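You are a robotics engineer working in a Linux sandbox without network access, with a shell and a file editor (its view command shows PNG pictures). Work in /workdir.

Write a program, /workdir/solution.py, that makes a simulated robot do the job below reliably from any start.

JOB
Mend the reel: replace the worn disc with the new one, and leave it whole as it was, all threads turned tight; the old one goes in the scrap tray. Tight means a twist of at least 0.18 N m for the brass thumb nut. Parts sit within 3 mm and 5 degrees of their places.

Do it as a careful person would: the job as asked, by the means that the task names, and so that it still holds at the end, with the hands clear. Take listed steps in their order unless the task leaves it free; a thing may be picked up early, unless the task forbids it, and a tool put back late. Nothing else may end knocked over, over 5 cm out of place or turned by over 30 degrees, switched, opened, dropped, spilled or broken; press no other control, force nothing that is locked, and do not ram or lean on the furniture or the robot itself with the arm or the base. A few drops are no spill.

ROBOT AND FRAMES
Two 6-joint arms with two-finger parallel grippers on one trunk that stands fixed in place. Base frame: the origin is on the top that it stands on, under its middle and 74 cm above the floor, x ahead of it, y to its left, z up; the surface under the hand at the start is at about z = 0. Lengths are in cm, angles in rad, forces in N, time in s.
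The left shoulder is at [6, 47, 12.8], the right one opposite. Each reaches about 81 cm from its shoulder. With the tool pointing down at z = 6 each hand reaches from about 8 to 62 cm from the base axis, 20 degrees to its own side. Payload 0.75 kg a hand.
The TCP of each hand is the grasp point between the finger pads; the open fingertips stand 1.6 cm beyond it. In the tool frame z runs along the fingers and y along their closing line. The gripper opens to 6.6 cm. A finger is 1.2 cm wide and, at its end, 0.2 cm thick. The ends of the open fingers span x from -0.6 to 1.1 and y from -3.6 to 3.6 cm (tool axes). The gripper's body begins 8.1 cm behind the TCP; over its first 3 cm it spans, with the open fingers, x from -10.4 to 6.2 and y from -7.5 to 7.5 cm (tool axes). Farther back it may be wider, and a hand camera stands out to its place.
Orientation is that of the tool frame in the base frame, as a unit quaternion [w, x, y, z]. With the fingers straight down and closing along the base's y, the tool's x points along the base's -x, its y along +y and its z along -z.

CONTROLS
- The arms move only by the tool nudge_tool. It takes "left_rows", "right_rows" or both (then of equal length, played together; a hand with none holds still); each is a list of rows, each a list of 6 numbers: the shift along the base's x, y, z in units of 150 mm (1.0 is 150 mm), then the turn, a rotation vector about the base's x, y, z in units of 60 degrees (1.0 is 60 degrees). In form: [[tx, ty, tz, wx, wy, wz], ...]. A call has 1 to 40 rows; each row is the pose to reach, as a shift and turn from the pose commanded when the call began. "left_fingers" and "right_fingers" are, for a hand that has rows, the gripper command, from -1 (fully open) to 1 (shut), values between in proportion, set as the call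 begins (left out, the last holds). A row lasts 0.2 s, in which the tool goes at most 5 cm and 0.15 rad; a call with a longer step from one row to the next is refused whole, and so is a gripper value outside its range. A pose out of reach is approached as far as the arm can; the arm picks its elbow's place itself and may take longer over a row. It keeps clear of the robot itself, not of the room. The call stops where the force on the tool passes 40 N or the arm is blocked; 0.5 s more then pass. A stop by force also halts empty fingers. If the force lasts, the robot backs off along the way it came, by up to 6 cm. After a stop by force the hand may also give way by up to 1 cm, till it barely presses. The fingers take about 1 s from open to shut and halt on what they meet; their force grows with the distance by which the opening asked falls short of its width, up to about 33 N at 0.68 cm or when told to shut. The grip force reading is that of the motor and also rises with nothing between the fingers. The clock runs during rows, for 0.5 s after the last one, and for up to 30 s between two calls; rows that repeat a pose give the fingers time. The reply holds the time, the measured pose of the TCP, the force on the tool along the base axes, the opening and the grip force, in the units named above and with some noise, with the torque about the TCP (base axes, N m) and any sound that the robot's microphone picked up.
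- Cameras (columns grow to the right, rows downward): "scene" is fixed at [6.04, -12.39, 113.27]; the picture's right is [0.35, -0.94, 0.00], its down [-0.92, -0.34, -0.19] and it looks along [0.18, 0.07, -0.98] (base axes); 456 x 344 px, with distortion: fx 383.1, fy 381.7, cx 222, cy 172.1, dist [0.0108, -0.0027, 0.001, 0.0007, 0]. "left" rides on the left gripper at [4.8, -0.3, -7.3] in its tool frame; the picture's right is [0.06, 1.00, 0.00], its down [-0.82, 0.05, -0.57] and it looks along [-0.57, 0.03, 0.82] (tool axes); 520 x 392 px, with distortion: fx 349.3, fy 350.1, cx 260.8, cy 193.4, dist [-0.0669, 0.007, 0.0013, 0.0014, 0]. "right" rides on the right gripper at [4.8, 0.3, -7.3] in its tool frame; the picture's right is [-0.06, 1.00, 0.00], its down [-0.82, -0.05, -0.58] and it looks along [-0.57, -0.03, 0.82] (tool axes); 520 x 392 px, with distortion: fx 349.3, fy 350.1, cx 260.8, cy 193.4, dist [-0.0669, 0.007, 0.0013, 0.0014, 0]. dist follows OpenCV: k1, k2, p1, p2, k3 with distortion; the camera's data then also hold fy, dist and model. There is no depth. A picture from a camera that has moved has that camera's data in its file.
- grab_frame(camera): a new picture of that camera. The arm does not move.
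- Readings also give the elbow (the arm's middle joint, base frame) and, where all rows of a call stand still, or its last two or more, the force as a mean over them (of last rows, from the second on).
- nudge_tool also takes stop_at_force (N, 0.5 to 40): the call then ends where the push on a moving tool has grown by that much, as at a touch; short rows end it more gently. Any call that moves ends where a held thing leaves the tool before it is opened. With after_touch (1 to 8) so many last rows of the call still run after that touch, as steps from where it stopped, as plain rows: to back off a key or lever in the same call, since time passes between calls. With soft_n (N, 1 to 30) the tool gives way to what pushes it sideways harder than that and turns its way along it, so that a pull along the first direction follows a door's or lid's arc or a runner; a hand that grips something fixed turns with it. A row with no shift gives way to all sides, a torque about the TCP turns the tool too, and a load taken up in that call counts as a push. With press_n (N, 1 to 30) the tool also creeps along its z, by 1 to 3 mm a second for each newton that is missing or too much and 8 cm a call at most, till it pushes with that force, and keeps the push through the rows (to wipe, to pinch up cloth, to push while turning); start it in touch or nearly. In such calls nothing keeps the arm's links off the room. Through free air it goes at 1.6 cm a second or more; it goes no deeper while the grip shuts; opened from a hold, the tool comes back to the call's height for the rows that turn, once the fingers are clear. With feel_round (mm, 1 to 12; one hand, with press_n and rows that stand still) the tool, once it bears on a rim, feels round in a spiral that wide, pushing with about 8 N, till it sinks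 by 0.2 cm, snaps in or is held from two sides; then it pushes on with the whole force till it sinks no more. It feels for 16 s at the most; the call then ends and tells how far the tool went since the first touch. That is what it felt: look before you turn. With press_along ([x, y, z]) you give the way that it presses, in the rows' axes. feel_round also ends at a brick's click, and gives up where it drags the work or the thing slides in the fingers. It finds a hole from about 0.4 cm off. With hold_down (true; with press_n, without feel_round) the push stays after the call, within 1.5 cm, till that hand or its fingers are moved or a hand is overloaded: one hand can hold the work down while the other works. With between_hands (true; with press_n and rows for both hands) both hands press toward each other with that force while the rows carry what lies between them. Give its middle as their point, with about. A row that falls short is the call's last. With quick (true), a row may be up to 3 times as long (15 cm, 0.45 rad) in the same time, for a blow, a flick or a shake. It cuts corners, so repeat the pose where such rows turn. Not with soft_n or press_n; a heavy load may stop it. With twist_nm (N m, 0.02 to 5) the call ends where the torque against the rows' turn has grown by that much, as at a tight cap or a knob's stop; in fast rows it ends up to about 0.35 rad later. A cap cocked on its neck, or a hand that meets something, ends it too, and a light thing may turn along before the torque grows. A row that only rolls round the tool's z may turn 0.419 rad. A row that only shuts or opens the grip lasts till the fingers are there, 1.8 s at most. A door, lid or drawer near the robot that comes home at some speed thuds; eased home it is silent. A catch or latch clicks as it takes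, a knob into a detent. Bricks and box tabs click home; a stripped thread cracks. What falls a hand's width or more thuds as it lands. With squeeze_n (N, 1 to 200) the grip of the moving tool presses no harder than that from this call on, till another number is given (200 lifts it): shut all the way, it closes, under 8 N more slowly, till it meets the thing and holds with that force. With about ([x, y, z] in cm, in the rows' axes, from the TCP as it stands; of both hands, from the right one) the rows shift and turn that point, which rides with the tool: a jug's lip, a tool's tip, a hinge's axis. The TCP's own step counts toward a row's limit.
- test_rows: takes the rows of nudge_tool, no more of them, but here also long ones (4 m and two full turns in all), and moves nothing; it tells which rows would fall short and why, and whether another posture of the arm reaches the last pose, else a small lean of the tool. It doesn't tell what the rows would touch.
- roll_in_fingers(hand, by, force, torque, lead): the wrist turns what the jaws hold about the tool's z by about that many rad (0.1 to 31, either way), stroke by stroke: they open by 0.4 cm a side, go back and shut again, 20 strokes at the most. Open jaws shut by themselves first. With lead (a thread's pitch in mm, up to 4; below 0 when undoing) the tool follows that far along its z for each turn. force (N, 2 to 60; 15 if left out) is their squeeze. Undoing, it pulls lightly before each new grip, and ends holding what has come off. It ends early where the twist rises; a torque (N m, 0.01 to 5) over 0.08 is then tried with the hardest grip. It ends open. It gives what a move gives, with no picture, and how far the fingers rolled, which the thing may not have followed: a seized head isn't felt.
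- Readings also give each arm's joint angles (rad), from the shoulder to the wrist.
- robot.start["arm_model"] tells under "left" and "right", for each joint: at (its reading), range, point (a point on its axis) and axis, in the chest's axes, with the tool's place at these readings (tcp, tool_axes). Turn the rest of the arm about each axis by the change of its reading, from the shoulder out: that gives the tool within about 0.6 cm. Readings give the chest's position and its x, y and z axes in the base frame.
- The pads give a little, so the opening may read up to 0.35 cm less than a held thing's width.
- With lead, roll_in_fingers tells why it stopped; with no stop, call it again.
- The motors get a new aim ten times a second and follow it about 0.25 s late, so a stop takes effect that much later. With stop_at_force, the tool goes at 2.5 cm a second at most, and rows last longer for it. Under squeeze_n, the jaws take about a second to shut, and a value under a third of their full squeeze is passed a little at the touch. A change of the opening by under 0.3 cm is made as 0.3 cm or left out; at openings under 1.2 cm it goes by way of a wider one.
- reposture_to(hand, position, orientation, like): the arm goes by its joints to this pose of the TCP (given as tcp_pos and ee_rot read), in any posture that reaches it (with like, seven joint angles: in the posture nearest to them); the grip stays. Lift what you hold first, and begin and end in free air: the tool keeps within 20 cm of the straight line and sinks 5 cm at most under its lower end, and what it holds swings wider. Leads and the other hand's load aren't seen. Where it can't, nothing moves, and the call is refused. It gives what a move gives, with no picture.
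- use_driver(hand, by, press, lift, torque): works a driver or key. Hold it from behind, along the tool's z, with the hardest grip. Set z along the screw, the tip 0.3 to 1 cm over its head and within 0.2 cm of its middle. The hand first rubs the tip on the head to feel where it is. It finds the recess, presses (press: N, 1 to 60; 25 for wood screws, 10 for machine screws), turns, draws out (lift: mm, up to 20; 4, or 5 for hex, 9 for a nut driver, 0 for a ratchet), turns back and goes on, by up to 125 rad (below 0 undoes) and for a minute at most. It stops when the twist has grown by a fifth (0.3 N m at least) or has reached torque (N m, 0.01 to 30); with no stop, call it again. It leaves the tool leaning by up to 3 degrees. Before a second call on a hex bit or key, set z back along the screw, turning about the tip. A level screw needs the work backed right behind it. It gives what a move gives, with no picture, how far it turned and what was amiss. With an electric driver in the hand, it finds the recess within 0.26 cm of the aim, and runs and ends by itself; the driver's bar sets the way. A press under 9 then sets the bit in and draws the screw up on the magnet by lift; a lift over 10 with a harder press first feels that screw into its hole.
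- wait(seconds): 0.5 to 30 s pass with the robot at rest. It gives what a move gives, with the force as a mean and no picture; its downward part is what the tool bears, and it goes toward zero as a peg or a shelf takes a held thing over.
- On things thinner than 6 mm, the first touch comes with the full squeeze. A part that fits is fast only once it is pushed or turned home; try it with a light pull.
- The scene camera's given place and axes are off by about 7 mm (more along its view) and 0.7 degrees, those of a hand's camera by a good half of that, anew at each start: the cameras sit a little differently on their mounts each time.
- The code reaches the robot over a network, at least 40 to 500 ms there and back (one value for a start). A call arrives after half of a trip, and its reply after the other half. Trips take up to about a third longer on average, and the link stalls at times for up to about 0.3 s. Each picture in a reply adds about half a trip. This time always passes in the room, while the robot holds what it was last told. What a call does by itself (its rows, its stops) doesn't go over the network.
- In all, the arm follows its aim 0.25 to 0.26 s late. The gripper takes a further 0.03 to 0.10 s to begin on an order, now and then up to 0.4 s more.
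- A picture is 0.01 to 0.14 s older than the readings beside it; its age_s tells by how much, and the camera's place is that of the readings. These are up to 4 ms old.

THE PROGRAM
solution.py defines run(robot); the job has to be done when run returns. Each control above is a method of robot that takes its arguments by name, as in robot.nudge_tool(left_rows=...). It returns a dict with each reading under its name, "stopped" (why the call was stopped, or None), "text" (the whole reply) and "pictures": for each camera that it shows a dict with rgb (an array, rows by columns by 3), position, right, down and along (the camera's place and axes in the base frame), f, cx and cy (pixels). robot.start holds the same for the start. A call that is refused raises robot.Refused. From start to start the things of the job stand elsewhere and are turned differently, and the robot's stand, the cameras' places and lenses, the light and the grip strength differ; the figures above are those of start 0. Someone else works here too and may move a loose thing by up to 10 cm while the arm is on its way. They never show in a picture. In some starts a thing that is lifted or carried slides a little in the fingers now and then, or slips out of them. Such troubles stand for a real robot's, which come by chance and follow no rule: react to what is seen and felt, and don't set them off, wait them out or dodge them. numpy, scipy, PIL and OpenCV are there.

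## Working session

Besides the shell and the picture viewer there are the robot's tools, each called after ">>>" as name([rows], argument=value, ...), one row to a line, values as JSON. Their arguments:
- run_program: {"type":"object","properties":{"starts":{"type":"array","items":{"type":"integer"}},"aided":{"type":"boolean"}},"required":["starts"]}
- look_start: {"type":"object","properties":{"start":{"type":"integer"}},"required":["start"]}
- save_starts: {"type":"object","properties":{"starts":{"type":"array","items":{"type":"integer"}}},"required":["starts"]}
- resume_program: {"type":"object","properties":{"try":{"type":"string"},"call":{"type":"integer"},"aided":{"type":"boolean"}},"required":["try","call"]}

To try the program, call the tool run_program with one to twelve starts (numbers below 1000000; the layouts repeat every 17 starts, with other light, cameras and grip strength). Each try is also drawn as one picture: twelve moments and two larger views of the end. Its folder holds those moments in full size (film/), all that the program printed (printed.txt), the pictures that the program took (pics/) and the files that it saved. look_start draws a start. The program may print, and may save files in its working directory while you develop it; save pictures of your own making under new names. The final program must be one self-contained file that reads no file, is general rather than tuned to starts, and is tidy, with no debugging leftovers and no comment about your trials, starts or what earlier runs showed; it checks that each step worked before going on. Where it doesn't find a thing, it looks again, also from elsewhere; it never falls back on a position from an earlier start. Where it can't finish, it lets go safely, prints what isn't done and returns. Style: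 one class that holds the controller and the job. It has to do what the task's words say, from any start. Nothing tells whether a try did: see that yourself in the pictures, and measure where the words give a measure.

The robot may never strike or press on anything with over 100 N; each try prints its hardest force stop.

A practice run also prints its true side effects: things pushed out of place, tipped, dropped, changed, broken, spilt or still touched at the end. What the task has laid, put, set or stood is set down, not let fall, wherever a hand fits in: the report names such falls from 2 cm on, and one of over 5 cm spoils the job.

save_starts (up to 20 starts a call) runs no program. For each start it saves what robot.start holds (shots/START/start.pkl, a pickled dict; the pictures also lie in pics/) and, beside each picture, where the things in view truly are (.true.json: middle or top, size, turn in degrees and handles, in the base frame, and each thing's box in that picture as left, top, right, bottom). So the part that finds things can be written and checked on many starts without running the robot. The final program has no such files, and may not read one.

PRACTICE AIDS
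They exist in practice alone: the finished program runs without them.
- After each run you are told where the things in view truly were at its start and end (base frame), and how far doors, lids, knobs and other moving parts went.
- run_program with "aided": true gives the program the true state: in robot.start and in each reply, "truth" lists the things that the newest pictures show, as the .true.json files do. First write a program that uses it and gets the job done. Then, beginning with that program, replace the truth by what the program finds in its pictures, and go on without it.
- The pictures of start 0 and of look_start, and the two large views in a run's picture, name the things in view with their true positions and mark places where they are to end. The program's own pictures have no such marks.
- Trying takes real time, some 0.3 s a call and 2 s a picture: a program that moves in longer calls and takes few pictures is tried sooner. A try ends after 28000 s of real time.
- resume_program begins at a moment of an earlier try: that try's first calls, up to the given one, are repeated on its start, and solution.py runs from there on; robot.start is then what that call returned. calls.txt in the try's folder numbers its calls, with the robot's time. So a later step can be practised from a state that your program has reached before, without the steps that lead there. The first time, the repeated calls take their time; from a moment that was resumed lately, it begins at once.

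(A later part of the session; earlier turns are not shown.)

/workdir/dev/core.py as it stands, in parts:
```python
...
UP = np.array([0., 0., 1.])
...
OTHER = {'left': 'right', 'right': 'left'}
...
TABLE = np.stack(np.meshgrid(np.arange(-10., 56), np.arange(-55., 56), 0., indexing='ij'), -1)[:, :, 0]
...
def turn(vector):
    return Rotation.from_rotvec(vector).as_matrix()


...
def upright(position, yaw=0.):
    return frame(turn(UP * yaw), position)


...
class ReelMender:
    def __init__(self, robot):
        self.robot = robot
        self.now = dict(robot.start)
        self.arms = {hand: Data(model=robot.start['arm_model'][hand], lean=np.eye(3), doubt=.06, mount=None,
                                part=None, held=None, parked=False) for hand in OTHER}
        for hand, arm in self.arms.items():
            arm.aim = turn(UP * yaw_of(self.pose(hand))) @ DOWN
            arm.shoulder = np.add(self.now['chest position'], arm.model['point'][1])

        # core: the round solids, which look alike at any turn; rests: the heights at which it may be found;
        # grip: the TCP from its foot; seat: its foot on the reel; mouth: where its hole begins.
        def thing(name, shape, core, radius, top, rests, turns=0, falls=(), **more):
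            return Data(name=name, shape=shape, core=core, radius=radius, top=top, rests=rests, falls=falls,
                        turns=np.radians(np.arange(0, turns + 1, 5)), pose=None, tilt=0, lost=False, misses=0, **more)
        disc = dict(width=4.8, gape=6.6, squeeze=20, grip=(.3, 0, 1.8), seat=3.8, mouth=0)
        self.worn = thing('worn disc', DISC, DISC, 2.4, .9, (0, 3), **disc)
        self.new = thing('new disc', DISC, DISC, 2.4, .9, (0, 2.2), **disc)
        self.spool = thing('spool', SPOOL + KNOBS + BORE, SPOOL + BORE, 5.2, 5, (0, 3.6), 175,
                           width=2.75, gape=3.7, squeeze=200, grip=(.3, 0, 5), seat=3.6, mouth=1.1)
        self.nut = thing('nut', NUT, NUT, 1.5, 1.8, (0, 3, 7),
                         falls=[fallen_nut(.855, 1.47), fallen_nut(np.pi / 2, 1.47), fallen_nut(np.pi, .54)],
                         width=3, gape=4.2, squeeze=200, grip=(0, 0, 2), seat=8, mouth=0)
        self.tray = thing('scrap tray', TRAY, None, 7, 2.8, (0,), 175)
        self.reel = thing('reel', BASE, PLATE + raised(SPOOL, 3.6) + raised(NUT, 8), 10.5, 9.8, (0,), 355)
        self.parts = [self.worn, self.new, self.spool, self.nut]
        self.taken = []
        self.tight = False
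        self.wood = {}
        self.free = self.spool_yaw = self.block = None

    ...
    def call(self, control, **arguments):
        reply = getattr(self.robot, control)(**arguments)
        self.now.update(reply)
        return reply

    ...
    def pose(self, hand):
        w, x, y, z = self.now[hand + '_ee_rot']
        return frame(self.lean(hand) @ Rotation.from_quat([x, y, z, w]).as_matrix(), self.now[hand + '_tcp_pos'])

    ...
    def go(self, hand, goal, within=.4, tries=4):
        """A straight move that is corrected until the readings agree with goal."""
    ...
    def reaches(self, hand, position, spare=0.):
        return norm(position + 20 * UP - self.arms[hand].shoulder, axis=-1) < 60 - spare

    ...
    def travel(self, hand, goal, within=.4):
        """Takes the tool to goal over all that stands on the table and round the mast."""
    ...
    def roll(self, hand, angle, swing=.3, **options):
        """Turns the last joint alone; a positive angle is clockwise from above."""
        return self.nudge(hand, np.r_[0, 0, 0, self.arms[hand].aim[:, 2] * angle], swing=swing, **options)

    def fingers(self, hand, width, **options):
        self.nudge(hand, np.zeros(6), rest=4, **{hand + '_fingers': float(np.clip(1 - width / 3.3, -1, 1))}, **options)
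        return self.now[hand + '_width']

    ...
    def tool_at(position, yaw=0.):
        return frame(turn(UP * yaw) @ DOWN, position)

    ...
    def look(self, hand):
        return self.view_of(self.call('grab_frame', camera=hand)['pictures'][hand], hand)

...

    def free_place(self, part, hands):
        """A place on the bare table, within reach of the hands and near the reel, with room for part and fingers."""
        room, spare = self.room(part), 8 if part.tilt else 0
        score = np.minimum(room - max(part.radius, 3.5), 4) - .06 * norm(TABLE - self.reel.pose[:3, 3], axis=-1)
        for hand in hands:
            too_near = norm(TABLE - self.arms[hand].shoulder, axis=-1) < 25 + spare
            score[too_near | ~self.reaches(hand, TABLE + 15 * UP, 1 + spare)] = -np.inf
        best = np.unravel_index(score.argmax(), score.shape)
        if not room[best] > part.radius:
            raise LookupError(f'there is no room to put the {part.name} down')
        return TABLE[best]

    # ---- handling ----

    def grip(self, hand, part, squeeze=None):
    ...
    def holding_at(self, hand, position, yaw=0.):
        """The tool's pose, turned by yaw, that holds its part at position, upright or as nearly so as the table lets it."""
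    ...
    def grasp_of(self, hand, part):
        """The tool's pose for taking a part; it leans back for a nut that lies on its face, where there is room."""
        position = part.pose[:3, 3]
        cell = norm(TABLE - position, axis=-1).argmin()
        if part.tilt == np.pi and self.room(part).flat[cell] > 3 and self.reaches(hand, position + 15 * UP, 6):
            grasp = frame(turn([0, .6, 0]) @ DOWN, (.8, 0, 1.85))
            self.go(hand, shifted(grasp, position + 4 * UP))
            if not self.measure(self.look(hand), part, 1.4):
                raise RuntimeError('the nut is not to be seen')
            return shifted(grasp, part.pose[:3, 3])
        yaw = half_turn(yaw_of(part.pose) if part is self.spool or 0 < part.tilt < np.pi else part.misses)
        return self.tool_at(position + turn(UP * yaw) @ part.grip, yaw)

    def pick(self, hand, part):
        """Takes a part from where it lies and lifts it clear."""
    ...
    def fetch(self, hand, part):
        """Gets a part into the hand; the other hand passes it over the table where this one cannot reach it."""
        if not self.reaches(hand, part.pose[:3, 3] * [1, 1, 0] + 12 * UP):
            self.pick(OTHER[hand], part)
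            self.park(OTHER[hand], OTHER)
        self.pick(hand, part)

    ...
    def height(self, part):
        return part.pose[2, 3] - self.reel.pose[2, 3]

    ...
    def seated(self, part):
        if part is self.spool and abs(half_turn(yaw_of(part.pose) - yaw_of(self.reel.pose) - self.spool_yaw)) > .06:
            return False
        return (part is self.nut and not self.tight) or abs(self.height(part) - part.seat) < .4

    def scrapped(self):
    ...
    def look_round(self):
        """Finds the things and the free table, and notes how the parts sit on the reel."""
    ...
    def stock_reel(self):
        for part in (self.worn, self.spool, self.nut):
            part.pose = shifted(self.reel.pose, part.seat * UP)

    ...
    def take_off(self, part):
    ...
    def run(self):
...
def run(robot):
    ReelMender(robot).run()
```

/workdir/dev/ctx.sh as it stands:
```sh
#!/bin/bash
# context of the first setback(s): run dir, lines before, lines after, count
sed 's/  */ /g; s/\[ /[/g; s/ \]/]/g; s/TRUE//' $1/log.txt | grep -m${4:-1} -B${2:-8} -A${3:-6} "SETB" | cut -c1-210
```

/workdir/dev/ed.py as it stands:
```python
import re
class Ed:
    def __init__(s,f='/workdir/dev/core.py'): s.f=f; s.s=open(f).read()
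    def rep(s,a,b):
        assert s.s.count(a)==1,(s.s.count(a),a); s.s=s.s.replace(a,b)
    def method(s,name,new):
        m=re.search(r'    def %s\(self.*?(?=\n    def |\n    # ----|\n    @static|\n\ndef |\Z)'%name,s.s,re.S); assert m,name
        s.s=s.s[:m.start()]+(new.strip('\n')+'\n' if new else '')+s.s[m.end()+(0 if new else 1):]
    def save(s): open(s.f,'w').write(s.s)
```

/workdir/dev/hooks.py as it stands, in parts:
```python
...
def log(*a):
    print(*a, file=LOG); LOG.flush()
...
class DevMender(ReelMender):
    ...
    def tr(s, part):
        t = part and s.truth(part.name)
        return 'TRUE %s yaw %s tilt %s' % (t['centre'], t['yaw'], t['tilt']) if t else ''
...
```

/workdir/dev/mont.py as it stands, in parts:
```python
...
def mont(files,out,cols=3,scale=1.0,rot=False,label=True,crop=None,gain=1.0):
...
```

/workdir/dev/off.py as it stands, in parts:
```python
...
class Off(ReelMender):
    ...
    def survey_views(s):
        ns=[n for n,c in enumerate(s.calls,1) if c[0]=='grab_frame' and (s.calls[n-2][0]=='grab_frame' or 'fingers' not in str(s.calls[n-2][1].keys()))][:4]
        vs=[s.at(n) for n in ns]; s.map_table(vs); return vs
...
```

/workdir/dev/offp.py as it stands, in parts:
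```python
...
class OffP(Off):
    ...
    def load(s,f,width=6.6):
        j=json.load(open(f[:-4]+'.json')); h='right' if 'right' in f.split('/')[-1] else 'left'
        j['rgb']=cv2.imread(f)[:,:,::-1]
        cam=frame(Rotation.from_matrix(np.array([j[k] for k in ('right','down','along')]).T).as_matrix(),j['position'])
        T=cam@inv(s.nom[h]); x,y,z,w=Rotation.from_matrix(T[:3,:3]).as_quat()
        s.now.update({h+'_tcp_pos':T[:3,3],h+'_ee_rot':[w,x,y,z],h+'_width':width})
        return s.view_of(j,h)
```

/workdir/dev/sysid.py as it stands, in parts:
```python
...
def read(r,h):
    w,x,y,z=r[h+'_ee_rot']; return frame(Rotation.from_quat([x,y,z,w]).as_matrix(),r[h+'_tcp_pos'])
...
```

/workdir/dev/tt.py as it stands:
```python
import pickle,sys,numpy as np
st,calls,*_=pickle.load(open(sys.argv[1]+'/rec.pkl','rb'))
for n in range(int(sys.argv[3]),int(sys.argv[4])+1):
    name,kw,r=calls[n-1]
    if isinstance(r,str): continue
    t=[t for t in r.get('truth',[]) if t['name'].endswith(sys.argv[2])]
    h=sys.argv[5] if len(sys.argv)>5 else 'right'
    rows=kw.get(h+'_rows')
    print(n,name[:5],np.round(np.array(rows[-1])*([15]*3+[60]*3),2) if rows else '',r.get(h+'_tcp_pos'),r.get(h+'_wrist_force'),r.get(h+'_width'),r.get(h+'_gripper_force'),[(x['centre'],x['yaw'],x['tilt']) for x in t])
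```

```bash
cd /workdir && for r in 014_start3 014_start5; do dev/ctx.sh runs/$r 5 3 40 | grep -B6 -A3 "slipped" | head -12; done; for r in 208 209; do echo == $r; grep -v "nudge_tool$" runs/019_start$r/calls.txt | awk '{printf "%s:%s ", $1,$2}'; echo; done; ls runs/019_start208/pics | grep right.png | tr '\n' ' '
```

```text
--
#315 go r [23.16 -9.17 5.09] n 4 miss [-0. 0.04 0.12 0.26 -0.1 0.]
#321 slide r [23.11 -9.17 6.99] left 0.00 F [-0.8, -1.0, -4.2]  [22.9, -9.1, 4.4] yaw -84.0 tilt 1
 ~ -1,-11,-184/-4 -2,-10,-152/-3 -9,-25,-106/-5 -1,-16,-52/-5 5,0,-9/-4
#321 > thread spool t 532.9
#322 ! nudge_tool ['heard: thud', 'stopped in row 8 (right hand): the held thing left the tool; the commanded pose is now the measured one']
#322 ! SETBACK in thread the spool slipped out of the fingers
#322 > free_hands t 535.2
#324 > find spool t 539.6
#325 go r [17. -9. 32.] n 1 miss [0.05 -0.24 -0.44 -0.32 0.17 0.28]
 ~ -5,-6,-572/-6 -6,-8,-527/-6 -4,-9,-471/-6 -2,-9,-432/-5 -5,-9,-385/-5 -7,-8,-337/-6 -9,-8,-283/-5 -7,-9,-238/-5 -13,-14,-190/-6 -2,-8,-133/-5 0,-4,-90/-5 -4,-7,-38/-5 -1,-7,9/-6
#116 > park right t 231.5
#117 go r [28.2 -36.91 15.9] n 1 miss [-0.12 -0.06 -0.32 -0.24 0.57 -0.]
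#118 go r [16.26 -13.02 15.9] n 1 miss [-0.09 0.22 0.07 0.46 1.2 -0.23]
#119 ! nudge_tool ['heard: thud', 'stopped in row 5 (right hand): the held thing left the tool; the commanded pose is now the measured one']
#119 ! SETBACK in park the spool slipped out of the fingers
#119 > free_hands t 238.9
#121 go r [16.38 -12.67 13.] n 1 miss [0.06 0.19 0.41 0.69 -0.23 0.]
#122 > find spool t 244.9
== 208
5:8.3 7:10.6 8:10.8 11:17.6 13:20.6 14:20.7 16:23.6 18:26.5 22:38.9 24:41.4 27:45.6 29:47.8 80:170.8 100:193.4 102:195.7 131:230.0 153:257.1 155:259.3 160:267.5 162:269.6 191:305.8 218:340.2 220:342.3 245:375.4 263:392.5 269:405.4 271:407.6 292:434.1 330:469.7 333:474.6 335:476.8 357:505.5 361:512.5 363:514.6 367:519.9 370:523.8 390:549.3 394:556.4 396:558.6 400:564.0 403:567.8 424:595.2 457:625.5 461:631.4 464:635.1 484:661.7 497:674.2 508:685.6 582:879.4 
== 209
3:5.0 5:7.4 6:7.8 9:14.4 11:17.7 12:18.1 14:21.3 16:24.6 20:38.8 22:41.5 25:46.1 27:48.8 79:180.3 98:203.6 101:207.9 123:240.6 126:246.3 128:248.9 131:253.1 133:255.7 165:298.4 186:323.6 188:326.3 193:335.0 195:337.5 223:374.6 244:398.1 248:404.7 250:407.1 273:440.2 311:480.8 315:488.2 317:490.7 340:526.6 378:569.4 381:573.7 383:576.3 413:616.0 431:636.7 434:641.0 455:671.3 458:677.1 460:679.6 464:685.5 467:689.8 488:721.8 524:763.0 528:769.8 531:774.0 553:806.8 563:816.2 574:829.5 641:1016.0 
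000_right.png 006_right.png 008_right.png 009_right.png 022_right.png 027_right.png 030_right.png 033_right.png 036_right.png 104_right.png 126_right.png 128_right.png 160_right.png 192_right.png 194_right.png 225_right.png 309_right.png 311_right.png 333_right.png 372_right.png 376_right.png 378_right.png 401_right.png 405_right.png 407_right.png 411_right.png 414_right.png 435_right.png 440_right.png 442_right.png 446_right.png 449_right.png 471_right.png 505_right.png 509_right.png 512_right.png 533_right.png 546_right.png 557_right.png 636_right.png 
```

```bash
cd /workdir && python dev/tt.py runs/014_start3 spool 314 323 | cut -c1-170; python dev/tt.py runs/014_start5 spool 114 120 | cut -c1-170; python - <<'E'
import glob,re,numpy as np
for d in sorted(glob.glob('runs/01[478]_start*')):
    L=open(d+'/log.txt').read()
    r=re.findall(r'held \[(.*?)\] tilt \[(.*?)\]',L)
    print(d[5:],' | '.join('%.1f,%.1f t%d'%(*np.fromstring(a,sep=' ')[[0,2]],np.linalg.norm(np.fromstring(b,sep=' '))) for a,b in r)[:170])
E
```

```text
314 nudge [ 0.08  0.18  0.08  0.26 -0.1  -0.  ] [23.18, -9.13, 4.96] [-0.5, -1.0, -0.2] 3.71 0.1 [([22.9, -9.0, 2.5], -84.0, 0)]
315 nudge [-0.02 -0.04  0.13  0.03  0.01 -0.  ] [23.16, -9.21, 4.97] [-0.3, 0.9, 0.1] 3.71 0.1 [([22.9, -9.0, 2.5], -84.0, 0)]
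316 nudge [0. 0. 0. 0. 0. 0.] [23.11, -9.17, 4.99] [0.0, 0.6, 0.1] 2.74 32.8 [([22.9, -9.1, 2.5], -84.0, 0)]
317 nudge [ 0.1   0.21  0.97  0.62 -0.29 -0.05] [23.1, -9.28, 5.15] [1.0, 1.8, -3.9] 2.74 32.9 [([22.8, -9.2, 2.7], -84.0, 0)]
318 nudge [ 0.    0.01  0.5   0.14 -0.09 -0.  ] [23.09, -9.27, 5.47] [1.0, 1.9, -3.4] 2.74 33.0 [([22.9, -9.2, 3.0], -84.0, 0)]
319 nudge [ 0.    0.    0.5   0.05 -0.05 -0.  ] [23.02, -9.42, 5.93] [-1.4, -0.7, -4.8] 2.74 33.3 [([22.8, -9.4, 3.5], -84.0, 1)]
320 nudge [ 0.04  0.11  0.5   0.14 -0.04 -0.  ] [23.1, -9.33, 6.47] [0.2, -0.3, -4.6] 2.74 33.0 [([22.9, -9.3, 4.0], -84.0, 1)]
321 nudge [ 0.    0.04  0.5   0.14 -0.04 -0.  ] [23.16, -9.17, 6.9] [-0.8, -1.0, -4.2] 2.74 33.3 [([22.9, -9.1, 4.4], -84.0, 1)]
322 nudge [0. 0. 9. 0. 0. 0.] [23.54, -8.65, 16.61] [-1.2, -4.0, -0.6] 0.0 24.9 [([23.4, -8.3, 2.5], -83.0, 0)]
323 nudge [0. 0. 0. 0. 0. 0.] [23.59, -8.5, 16.58] [0.5, -0.2, -0.8] 1.0 0.1 [([23.4, -8.3, 2.5], -83.0, 0)]
114 nudge [ 0.    0.    0.5   0.05 -0.09 -0.05] [28.21, -36.88, 13.6] [-0.5, -0.7, -5.0] 2.73 33.3 [([28.0, -37.0, 11.2], -90.0, 1)]
115 nudge [ 0.    0.    0.5   0.   -0.05  0.14] [28.17, -36.91, 14.12] [0.6, -0.7, -4.8] 2.73 33.6 [([28.0, -37.0, 11.7], -90.0, 1)]
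116 nudge [ 0.    0.    0.5   0.   -0.05  0.14] [28.2, -36.91, 14.59] [-0.2, 0.3, -5.6] 2.73 32.8 [([28.0, -37.0, 12.2], -90.0, 1)]
117 nudge [0.   0.   1.31 0.   0.   0.  ] [28.32, -36.85, 16.22] [-1.1, 0.2, -3.2] 2.73 32.9 [([28.2, -36.9, 13.8], -90.0, 1)]
118 nudge [-12.06  23.83  -0.32  -0.24   0.59  -2.63] [16.35, -13.24, 15.83] [-1.5, -5.0, -3.4] 2.73 33.0 [([16.3, -13.2, 12.9], -91.0, 2)]
119 nudge [-0.09  0.22 -4.91  0.46  1.2  -0.23] [16.39, -12.64, 11.32] [0.4, 0.9, 2.5] 0.0 25.3 [([13.9, -12.7, 2.5], -89.0, 0)]
120 nudge [0. 0. 0. 0. 0. 0.] [16.38, -12.67, 11.3] [-0.3, -1.0, 0.2] 1.0 0.1 [([13.9, -12.7, 2.5], -89.0, 0)]
014_start0 -0.2,2.6 t0 | 0.2,4.8 t0 | -0.0,1.8 t1 | 0.3,1.8 t0 | 0.3,1.8 t0 | 0.3,4.8 t0 | -0.1,2.0 t0
014_start1 -0.1,2.0 t0 | 0.3,5.1 t0 | 0.3,1.7 t0 | 0.3,1.8 t1 | 0.2,1.7 t0 | 0.4,4.8 t0 | 0.1,2.2 t1
014_start2 -0.1,2.3 t2 | 0.2,4.8 t0 | 0.2,1.8 t0 | 0.2,1.9 t0 | 0.2,1.6 t0 | 0.3,4.9 t0 | -0.1,2.4 t4
014_start3 -0.1,2.1 t2 | 0.3,4.9 t0 | 0.1,1.7 t1 | 0.2,1.9 t0 | 0.3,2.3 t2 | 0.2,4.8 t0 | -0.1,2.2 t2
014_start4 0.1,2.0 t0 | 0.2,4.8 t0 | 0.2,1.8 t1 | 0.3,1.9 t1 | 0.2,1.9 t6 | 0.3,5.1 t0 | 0.2,1.9 t1
014_start5 -0.3,2.0 t0 | 0.2,1.9 t1 | 0.1,1.6 t1 | 0.2,4.9 t0 | 0.2,2.0 t1
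017_start10 -0.1,2.1 t1 | -0.1,2.0 t3
017_start11 -0.1,2.0 t1 | -0.1,2.0 t1
017_start12 -0.1,2.0 t0 | -0.1,2.0 t0
017_start13 -0.1,2.1 t1 | -0.1,2.1 t1
017_start14 -0.0,2.0 t1 | -0.0,2.0 t1
017_start15 -0.1,2.0 t1 | -0.1,2.0 t1
017_start2 -0.1,2.2 t1 | -0.1,2.2 t1
017_start3 -0.1,2.1 t1 | -0.1,2.1 t1
017_start6 -0.2,2.0 t2 | -0.2,2.0 t2
017_start7 0.0,1.9 t1 | 0.0,1.9 t1
017_start8 -0.1,2.0 t1 | -0.1,2.0 t1
017_start9 -0.1,2.1 t1 | -0.1,2.1 t1
018_start11 -0.1,1.9 t0 | 0.3,4.8 t0 | 0.3,1.8 t1 | 0.2,1.9 t0 | 0.2,1.7 t0 | 0.3,4.9 t0 | 0.0,1.9 t1 | -0.1,2.1 t0
018_start13 0.1,1.8 t1 | 0.4,5.0 t0 | 0.1,1.8 t0 | 0.3,1.7 t1 | 0.3,5.0 t0 | -0.1,2.0 t0 | -0.2,2.1 t0
018_start17 0.1,1.9 t0 | 0.2,5.0 t1 | 0.2,1.8 t1 | 0.2,1.8 t1 | 0.2,1.8 t3 | 0.3,5.1 t0 | -0.1,2.0 t0 | -0.2,2.0 t1
018_start18 -0.1,1.9 t1 | 0.1,5.0 t0 | 0.3,1.8 t0 | 0.2,1.9 t1 | 0.2,1.9 t2 | 0.2,1.9 t0 | 0.4,1.7 t1 | 0.3,4.8 t1 | -0.1,2.0 t0 | -0.1,2.1 t1
018_start19 0.2,1.8 t1 | 0.2,4.9 t0 | 0.2,1.8 t0 | 0.2,1.9 t0 | 0.2,1.6 t0 | 0.3,4.9 t0 | 0.1,2.0 t1 | 0.1,2.0 t3
018_start20 0.1,1.9 t0 | 0.3,5.0 t0 | 0.3,1.8 t0 | 0.2,1.9 t0 | 0.2,1.9 t0 | 0.3,1.9 t1 | 0.3,4.8 t1 | -0.1,1.9 t0 | -0.1,2.1 t1
018_start21 -0.1,1.9 t0 | 0.2,4.9 t0 | 0.1,1.8 t1 | 0.2,1.9 t0 | 0.3,1.7 t0 | 0.3,4.9 t1 | -0.1,2.2 t0 | -0.2,2.3 t1
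018_start22 0.0,2.0 t0 | 0.3,5.0 t0 | 0.1,1.9 t2 | 0.3,1.6 t0 | 0.1,4.9 t1 | -0.2,2.1 t0 | -0.2,2.0 t2
018_start24 -0.2,1.8 t1 | 0.2,4.9 t0 | 0.3,1.8 t0 | 0.2,1.7 t1 | 0.3,5.0 t0 | 0.3,4.9 t0 | 0.2,5.0 t1 | 0.2,2.1 t1 | 0.0,2.3 t0
018_start26 -0.1,1.9 t0 | 0.3,4.9 t0 | 0.1,1.8 t1 | 0.3,1.9 t0 | 0.4,1.9 t1 | 0.3,1.8 t0 | 0.3,1.9 t0 | 0.2,1.6 t1 | 0.4,5.0 t1 | -0.1,2.0 t0 | 0.1,1.9 t3
018_start31 0.1,1.9 t0 | 0.1,4.9 t0 | 0.1,1.7 t0 | 0.1,1.9 t0 | 0.2,1.7 t1 | 0.3,4.7 t0 | -0.1,2.1 t1 | 0.1,1.9 t3
018_start33 -0.2,1.9 t0 | 0.4,5.0 t1 | 0.3,1.9 t0 | 0.2,1.9 t0 | 0.3,1.8 t2 | 0.3,4.8 t1 | 0.0,1.8 t1 | 0.0,1.9 t1
```

```bash
cd /workdir && cat > dev/t2.py <<'E'
import glob,pickle,sys,numpy as np,collections
sys.path.insert(0,'dev')
from core import *
tot=collections.Counter()
for d in sorted(glob.glob('runs/01[1-8]_start*')):
    try: st,calls,*_=pickle.load(open(d+'/rec.pkl','rb'))
    except Exception: continue
    out=[]
    for h in OTHER:
        prev=None
        for n,(name,kw,r) in enumerate(calls,1):
            if isinstance(r,str) or name!='nudge_tool' or 'truth' not in r: continue
            p=np.array(r[h+'_tcp_pos']); cur=None
            if r[h+'_gripper_force']>8 and r[h+'_width']>2:
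                c=[t for t in r['truth'] if t['name'].split()[-1] in('nut','disc','spool') and norm(np.array(t['centre'])-p)<3.6]
                w=r[h+'_width']; key='disc' if w>4 else 'spool' if w<2.82 else 'nut'
                c=[t for t in c if t['name'].endswith(key)]
                if c: cur=(c[0]['name'],p[2]-c[0]['centre'][2],p,r['t'])
            if prev and cur and prev[0]==cur[0]:
                tot[cur[0]]+=norm(cur[2]-prev[2])
                if cur[1]-prev[1]>.24: out.append('#%d %s %.1f (mv %.0f z%.0f)'%(n,cur[0].split()[-1],cur[1]-prev[1],norm(cur[2]-prev[2]),p[2]))
            if prev and 'left the tool' in (r['stopped'] or ''): out.append('#%d %s OUT'%(n,prev[0]))
            prev=cur
    if out: print(d[5:],out[:9])
print(tot)
E
python dev/t2.py | cut -c1-260
```

```text
012_start7 ['#62 nut 0.3 (mv 0 z11)']
013_start0 ['#390 brass thumb nut OUT']
013_start7 ['#60 nut 0.3 (mv 0 z11)', '#66 nut 0.2 (mv 0 z11)']
014_start0 ['#83 nut 0.4 (mv 0 z14)']
014_start2 ['#73 nut 0.3 (mv 0 z11)']
014_start3 ['#60 nut 0.2 (mv 0 z11)', '#269 disc 0.4 (mv 28 z14)', '#322 walnut spool OUT']
014_start4 ['#60 nut 0.3 (mv 0 z11)', '#67 nut 0.3 (mv 0 z11)', '#312 spool 0.4 (mv 29 z18)', '#380 nut 0.2 (mv 0 z11)']
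014_start5 ['#59 nut 0.3 (mv 0 z11)', '#118 spool 0.5 (mv 26 z16)', '#119 walnut spool OUT']
015_start3 ['#94 nut 0.3 (mv 0 z11)', '#95 nut 0.4 (mv 0 z12)', '#96 nut 0.5 (mv 1 z12)', '#97 brass thumb nut OUT']
016_start14 ['#332 spool 0.6 (mv 10 z17)']
016_start15 ['#377 spool 0.3 (mv 17 z16)']
016_start3 ['#76 nut 0.4 (mv 0 z14)', '#122 spool 0.2 (mv 5 z11)', '#327 spool 0.3 (mv 1 z14)']
016_start7 ['#407 nut 0.3 (mv 0 z11)', '#423 nut 0.3 (mv 0 z12)']
018_start11 ['#288 disc 0.3 (mv 27 z13)', '#354 spool 0.2 (mv 27 z17)']
018_start20 ['#486 nut 0.2 (mv 0 z11)']
Counter({'walnut spool': np.float64(2958.374894617907), 'worn disc': np.float64(2613.467690577032), 'brass thumb nut': np.float64(2236.9412799254624), 'new disc': np.float64(1482.623288257726)})
```

```bash
cd /workdir/dev && cat > t.py <<'E'
from ed import Ed
e=Ed()
e.rep("grip=(.3, 0, 5), seat=3.6","grip=(.3, 0, 4.85), seat=3.6")
e.rep("""        return (part is self.nut and not self.tight) or abs(self.height(part) - part.seat) < .4
""","""        off = abs(self.height(part) - part.seat)
        return (not self.tight or off < .55) if part is self.nut else off < .4
""")
e.method('room','''
    def room(self, part, shifts=(0,)):
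        """How far each place on the table is from all but the part; the least of that over the shifts along x."""
        room = cv2.distanceTransform(np.uint8(self.free), cv2.DIST_L2, 5) - 1.5
        things = [(thing.pose[:3, 3], thing.radius) for thing in (self.reel, self.tray, *self.parts) if thing is not part]
        for position, radius in things + [(self.block, 6), (np.zeros(3), 11)] + self.taken:
            room = np.minimum(room, norm((TABLE - position)[..., :2], axis=-1) - radius)
        return np.min([np.roll(room, -shift, 0) for shift in shifts], 0)
''')
e.method('free_place','''
    def free_place(self, part, hands):
        """A place on the bare table, within reach of the hands and near the reel, with room for part and hand."""
        room, spare = self.room(part), 3 if part.tilt else 0
        leaning = self.room(part, (-10, -5, 0, 6, 12)) if part.tilt else room
        score = np.minimum(leaning - max(part.radius, 3.5), 4) - .06 * norm(TABLE - self.reel.pose[:3, 3], axis=-1)
        score[room < part.radius] = -np.inf
        for hand in hands:
            too_near = norm(TABLE - self.arms[hand].shoulder, axis=-1) < 25 + spare
            score[too_near | ~self.reaches(hand, TABLE + 15 * UP, 1 + spare)] = -np.inf
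        if not np.isfinite(score.max()):
            raise LookupError(f'there is no room to put the {part.name} down')
        return TABLE[np.unravel_index(score.argmax(), score.shape)]
''')
e.rep("self.room(part).flat[cell] > 3 and self.reaches(hand, position + 15 * UP, 6)","self.room(part, (6, 12)).flat[cell] > 2 and self.reaches(hand, position + 15 * UP, 3)")
e.save()
E
python t.py; cd ..; cat > dev/t2.py <<'E'
import glob,re,sys,time,collections
sys.path.insert(0,'dev')
from off import *
ims=[]
for d in sorted(glob.glob('runs/018_start*')):
    L=open(d+'/log.txt').read(); o=Off(d); o.survey_views(); out=[]
    T={}
    for c in [(0,0,o.st)]+o.calls[:40]:
        if not isinstance(c[2],str):
            for t in c[2].get('truth',[]): T[t['name']]=upright([*t['centre'][:2],0])
    o.reel.pose=T['walnut spool']; o.stock_reel(); o.new.pose=T['new disc']; o.block=o.new.pose[:3,3]; o.tray.pose=T['scrap tray']
    o.nut.tilt=1; p=o.free_place(o.nut,['right']); c=norm(TABLE-p,axis=-1).argmin()
    print(d[9:],p,'room ahead %.1f behind %.1f'%(o.room(o.nut,(6,12)).flat[c],o.room(o.nut,(-10,-5)).flat[c]),'wood %.2f'%(o.wood['right']@[1,0,-1]))
    r=o.room(o.nut); im=np.uint8(np.dstack([o.free*120,np.clip(r*20,0,255),o.free*0])); im[int(p[0]+10),int(p[1]+55)]=(0,0,255)
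    ims.append(cv2.resize(im[::-1,::-1],None,fx=3.5,fy=3.5,interpolation=0))
mont(ims,'viz/m.png',4)
E
python dev/t2.py
```

```text
Traceback (most recent call last):
  File "/workdir/dev/t2.py", line 10, in <module>
    for t in c[2].get('truth',[]): T[t['name']]=upright([*t['centre'][:2],0])
                                                          ~^^^^^^^^^^
KeyError: 'centre'
```

View /workdir/viz/m.png

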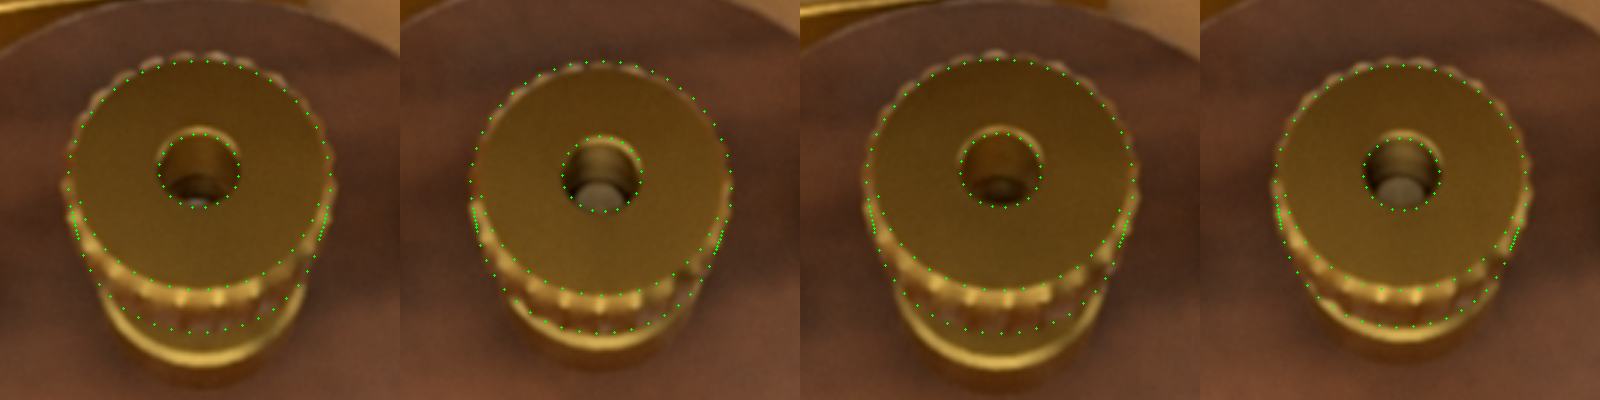

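```bash
cd /workdir && sed -i "s/for t in c\[2\].get('truth',\[\]): T/for t in [t for t in c[2].get('truth',[]) if 'centre' in t]: T/" dev/t2.py && python dev/t2.py
```

```text
start11 [26. -3.  0.] room ahead 5.5 behind 5.3 wood 0.36
start13 [ 11. -15.   0.] room ahead 2.5 behind 3.5 wood 0.44
start17 [ 27. -33.   0.] room ahead 5.5 behind 5.5 wood 0.42
start18 [26. -7.  0.] room ahead 5.7 behind 6.5 wood 0.48
start19 [ 20. -15.   0.] room ahead 6.8 behind 7.0 wood 0.44
start20 [26. -6.  0.] room ahead 4.7 behind 4.6 wood 0.50
start21 [ 27. -11.   0.] room ahead 4.5 behind 4.7 wood 0.37
start22 [ 12. -22.   0.] room ahead 2.9 behind 3.5 wood 0.31
start24 [26.  0.  0.] room ahead 4.9 behind 5.0 wood 0.41
start26 [ 24. -10.   0.] room ahead 6.5 behind 6.2 wood 0.41
start31 [25. -4.  0.] room ahead 5.5 behind 4.5 wood 0.45
start33 [21. -8.  0.] room ahead 2.1 behind 2.5 wood 0.17
```

View /workdir/viz/m.png

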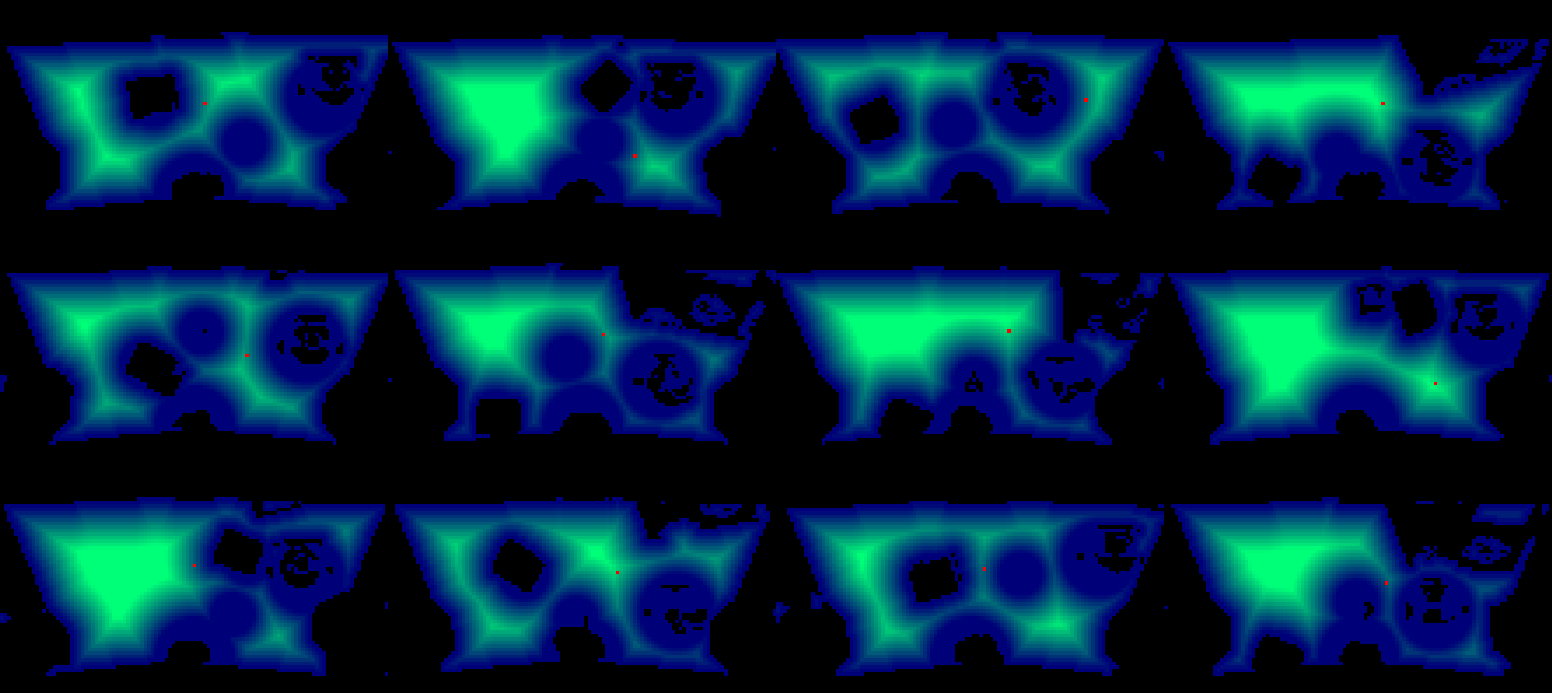

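```bash
cd /workdir && cat > dev/e11.py <<'E'
class Done(Exception): pass
def script(m):
    m.look_round(); m.take_off(m.nut)
    def stop(part): raise Done
    m.take_off = stop
    for lean, height in ((0, 11), (-1.1, 4), (-1.3, 9)):
        m.pick('right', m.nut) if m.reaches('right', m.nut.pose[:3, 3] + 12 * UP) else m.fetch('right', m.nut)
        m.nut.tilt = 1; place = m.free_place(m.nut, ['right']); m.nut.tilt = 0
        m.travel('right', m.holding_at('right', place + 12 * UP))
        goal = m.holding_at('right', place + max(height, 7 if lean else 0) * UP); goal[:3, :3] = turn([0, lean, 0]) @ goal[:3, :3]
        m.go('right', goal, 1)
        m.arms['right'].part = None; m.nut.lost = True; m.nut.pose = upright(place)
        m.fingers('right', 6.6); m.call('wait', seconds=2)
        m.go('right', m.tool_at(place + 16 * UP), 1); m.look('right')
        print('drop', lean, height, place, m.tr(m.nut), 't', m.now['t']); log('!!! DROP', m.tr(m.nut))
        try: m.run(); return
        except Done: print('  recovered', m.tr(m.nut), m.nut.pose[:3, 3], 't', m.now['t'])
E
cat dev/core.py dev/hooks.py dev/e11.py > solution.py
```

```text
(no output)
```

>>> run_program(starts=[18,19,21,26], aided=true)

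```text
start 18: the program ran to its end; ended at 542 s after 229 calls; force stops 0; side effects: none; picture: runs/023_start18/film.png
truly, at the start (base frame, cm): new disc middle [10.8, 6.0, 2.7], turned -91.0 degrees; walnut spool middle [8.0, -22.0, 6.1], turned -90.0 degrees; brass thumb nut middle [8.0, -22.0, 8.9], turned -90.0 degrees; reel leaflet middle [41.8, -36.3, 13.3], turned -74.0 degrees; spool of line middle [51.5, 45.0, 3.0], turned 0.0 degrees; reel grease can middle [53.5, 55.0, 2.5], turned -14.0 degrees
truly, at the end (base frame, cm): new disc middle [10.8, 6.0, 2.7], turned -91.0 degrees; walnut spool middle [8.0, -22.0, 6.1], turned -90.0 degrees; brass thumb nut middle [29.4, -9.5, 0.9], turned 162.0 degrees; scrap top [3.6, 24.2, 0.4], turned -121.0 degrees; spares block middle [10.8, 6.0, 1.6], turned -91.0 degrees; reel leaflet middle [41.8, -36.3, 13.3], turned -74.0 degrees; scrap tray middle [3.6, 24.2, 1.4], turned -121.0 degrees
drop 0 11 [26. -7.  0.] TRUE [25.1, -27.9, 0.9] yaw -105.0 tilt 0 t 236.8
Setback: the nut was not where it had been
Setback: the nut was not where it had been
  recovered TRUE [25.1, -27.9, 0.9] yaw -105.0 tilt 0 [ 25.34 -27.77  -0.06] t 416.6
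drop -1.1 4 [26. -7.  0.] TRUE [29.8, -9.1, 0.9] yaw -106.0 tilt 0 t 467.6
  recovered TRUE [29.8, -9.1, 0.9] yaw -106.0 tilt 0 [29.84 -8.69 -0.01] t 481.5
drop -1.3 9 [26. -7.  0.] TRUE [29.4, -9.5, 0.9] yaw 162.0 tilt 0 t 529.3
  recovered TRUE [29.4, -9.5, 0.9] yaw 162.0 tilt 0 [29.46 -9.27  0.1 ] t 541.4

start 19: the program crashed; ended at 378 s after 251 calls; force stops 1, the hardest at 43 N; side effects: none; picture: runs/023_start19/film.png
truly, at the start (base frame, cm): new disc middle [26.7, -1.9, 2.7], turned -108.0 degrees; walnut spool middle [23.0, -32.0, 6.1], turned -90.0 degrees; brass thumb nut middle [23.0, -32.0, 8.9], turned -90.0 degrees; scrap top [17.7, 14.1, 0.4], turned -113.0 degrees; reel leaflet middle [57.4, -36.4, 13.3], turned -71.0 degrees
truly, at the end (base frame, cm): new disc middle [26.7, -1.9, 2.7], turned -108.0 degrees; walnut spool middle [23.0, -32.0, 6.1], turned -90.0 degrees; brass thumb nut middle [13.1, -17.0, 0.9], turned 108.0 degrees; scrap top [17.7, 14.1, 0.4], turned -113.0 degrees; spares block middle [26.7, -1.9, 1.6], turned -108.0 degrees; scrap tray middle [17.7, 14.1, 1.4], turned -113.0 degrees
drop 0 11 [ 24. -15.   0.] TRUE [25.6, -18.6, 0.9] yaw 104.0 tilt 180 t 221.3
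Setback: the right hand was stopped: stopped in row 3 (right hand): the force on the tool passed its limit at 43 N (the readings are from after the stop); the commanded pose is now the measured one
  recovered TRUE [13.1, -17.0, 0.9] yaw 108.0 tilt 180 [ 13.09 -17.01  -0.46] t 371.9
Traceback (most recent call last):
  File "solution.py", line 1083, in run
    try: script(m)
         ~~~~~~^^^
  File "solution.py", line 1093, in script
    m.pick('right', m.nut) if m.reaches('right', m.nut.pose[:3, 3] + 12 * UP) else m.fetch('right', m.nut)
    ~~~~~~^^^^^^^^^^^^^^^^
  File "solution.py", line 1074, in f
    try: return getattr(ReelMender, name)(s, *a, **kw)
                ~~~~~~~~~~~~~~~~~~~~~~~~~^^^^^^^^^^^^^
  File "solution.py", line 680, in pick
    raise RuntimeError(f'the {part.name} has turned over')
RuntimeError: the nut has turned over

start 21: the program ran to its end; ended at 3074 s after 2579 calls; force stops 0; side effects: none; picture: runs/023_start21/film.png
truly, at the start (base frame, cm): new disc middle [12.8, -1.2, 2.7], turned -60.0 degrees; walnut spool middle [13.0, -27.0, 6.1], turned -90.0 degrees; brass thumb nut middle [13.0, -27.0, 8.9], turned -90.0 degrees; scrap top [1.5, 18.1, 0.4], turned -116.0 degrees; reel leaflet middle [34.5, -49.0, 13.3], turned -89.0 degrees; spool of line middle [56.5, 40.0, 3.0], turned 0.0 degrees; reel grease can middle [58.5, 50.0, 2.5], turned -14.0 degrees
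truly, at the end (base frame, cm): new disc middle [12.8, -1.2, 2.7], turned -60.0 degrees; walnut spool middle [13.0, -27.0, 6.1], turned -90.0 degrees; brass thumb nut middle [25.0, -14.0, 0.9], turned 72.0 degrees; scrap top [1.5, 18.1, 0.4], turned -116.0 degrees; reel leaflet middle [34.5, -49.0, 13.3], turned -89.0 degrees; scrap tray middle [1.5, 18.1, 1.4], turned -116.0 degrees
drop 0 11 [ 26. -11.   0.] TRUE [27.5, -8.4, 0.9] yaw 41.0 tilt 180 t 231.4
Not done: the worn disc is not in the scrap tray; the nut is not tight; the new disc is not in its place; the nut is not in its place

start 26: the program crashed; ended at 302 s after 155 calls; force stops 0; side effects: none; picture: runs/023_start26/film.png
truly, at the start (base frame, cm): new disc middle [10.8, 1.8, 2.7], turned -78.0 degrees; walnut spool middle [13.0, -27.0, 6.1], turned -90.0 degrees; brass thumb nut middle [13.0, -27.0, 8.9], turned -90.0 degrees; scrap top [23.4, 16.7, 0.4], turned -126.0 degrees; reel leaflet middle [46.5, -38.5, 13.3], turned -80.0 degrees; spool of line middle [56.5, 40.0, 3.0], turned 0.0 degrees; reel grease can middle [58.5, 50.0, 2.5], turned -14.0 degrees; scrap tray middle [23.4, 16.7, 1.4], turned -126.0 degrees
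truly, at the end (base frame, cm): 
drop 0 11 [ 25. -10.   0.] TRUE [25.3, -10.2, 0.9] yaw -100.0 tilt 0 t 251.5
  recovered TRUE [25.3, -10.2, 0.9] yaw -100.0 tilt 0 [ 25.21 -10.24   0.02] t 265.7
Traceback (most recent call last):
  File "solution.py", line 1083, in run
    try: script(m)
         ~~~~~~^^^
  File "solution.py", line 1095, in script
    m.travel('right', m.holding_at('right', place + 12 * UP))
    ~~~~~~~~^^^^^^^^^^^^^^^^^^^^^^^^^^^^^^^^^^^^^^^^^^^^^^^^^
  File "solution.py", line 233, in travel
    self.go(hand, goal, within)
    ~~~~~~~^^^^^^^^^^^^^^^^^^^^
  File "solution.py", line 1032, in go
    n = s.n(); super().go(hand, goal, *a, **kw)
               ~~~~~~~~~~^^^^^^^^^^^^^^^^^^^^^^
  File "solution.py", line 198, in go
    stopped = self.nudge(hand, move, self.lead(hand, move), 2 if self.arms[hand].part else 3)['stopped']
              ~~~~~~~~~~^^^^^^^^^^^^^^^^^^^^^^^^^^^^^^^^^^^^^^^^^^^^^^^^^^^^^^^^^^^^^^^^^^^^^
  File "solution.py", line 185, in nudge
    raise RuntimeError(f'the {part.name} slipped out of the fingers')
RuntimeError: the nut slipped out of the fingers
```

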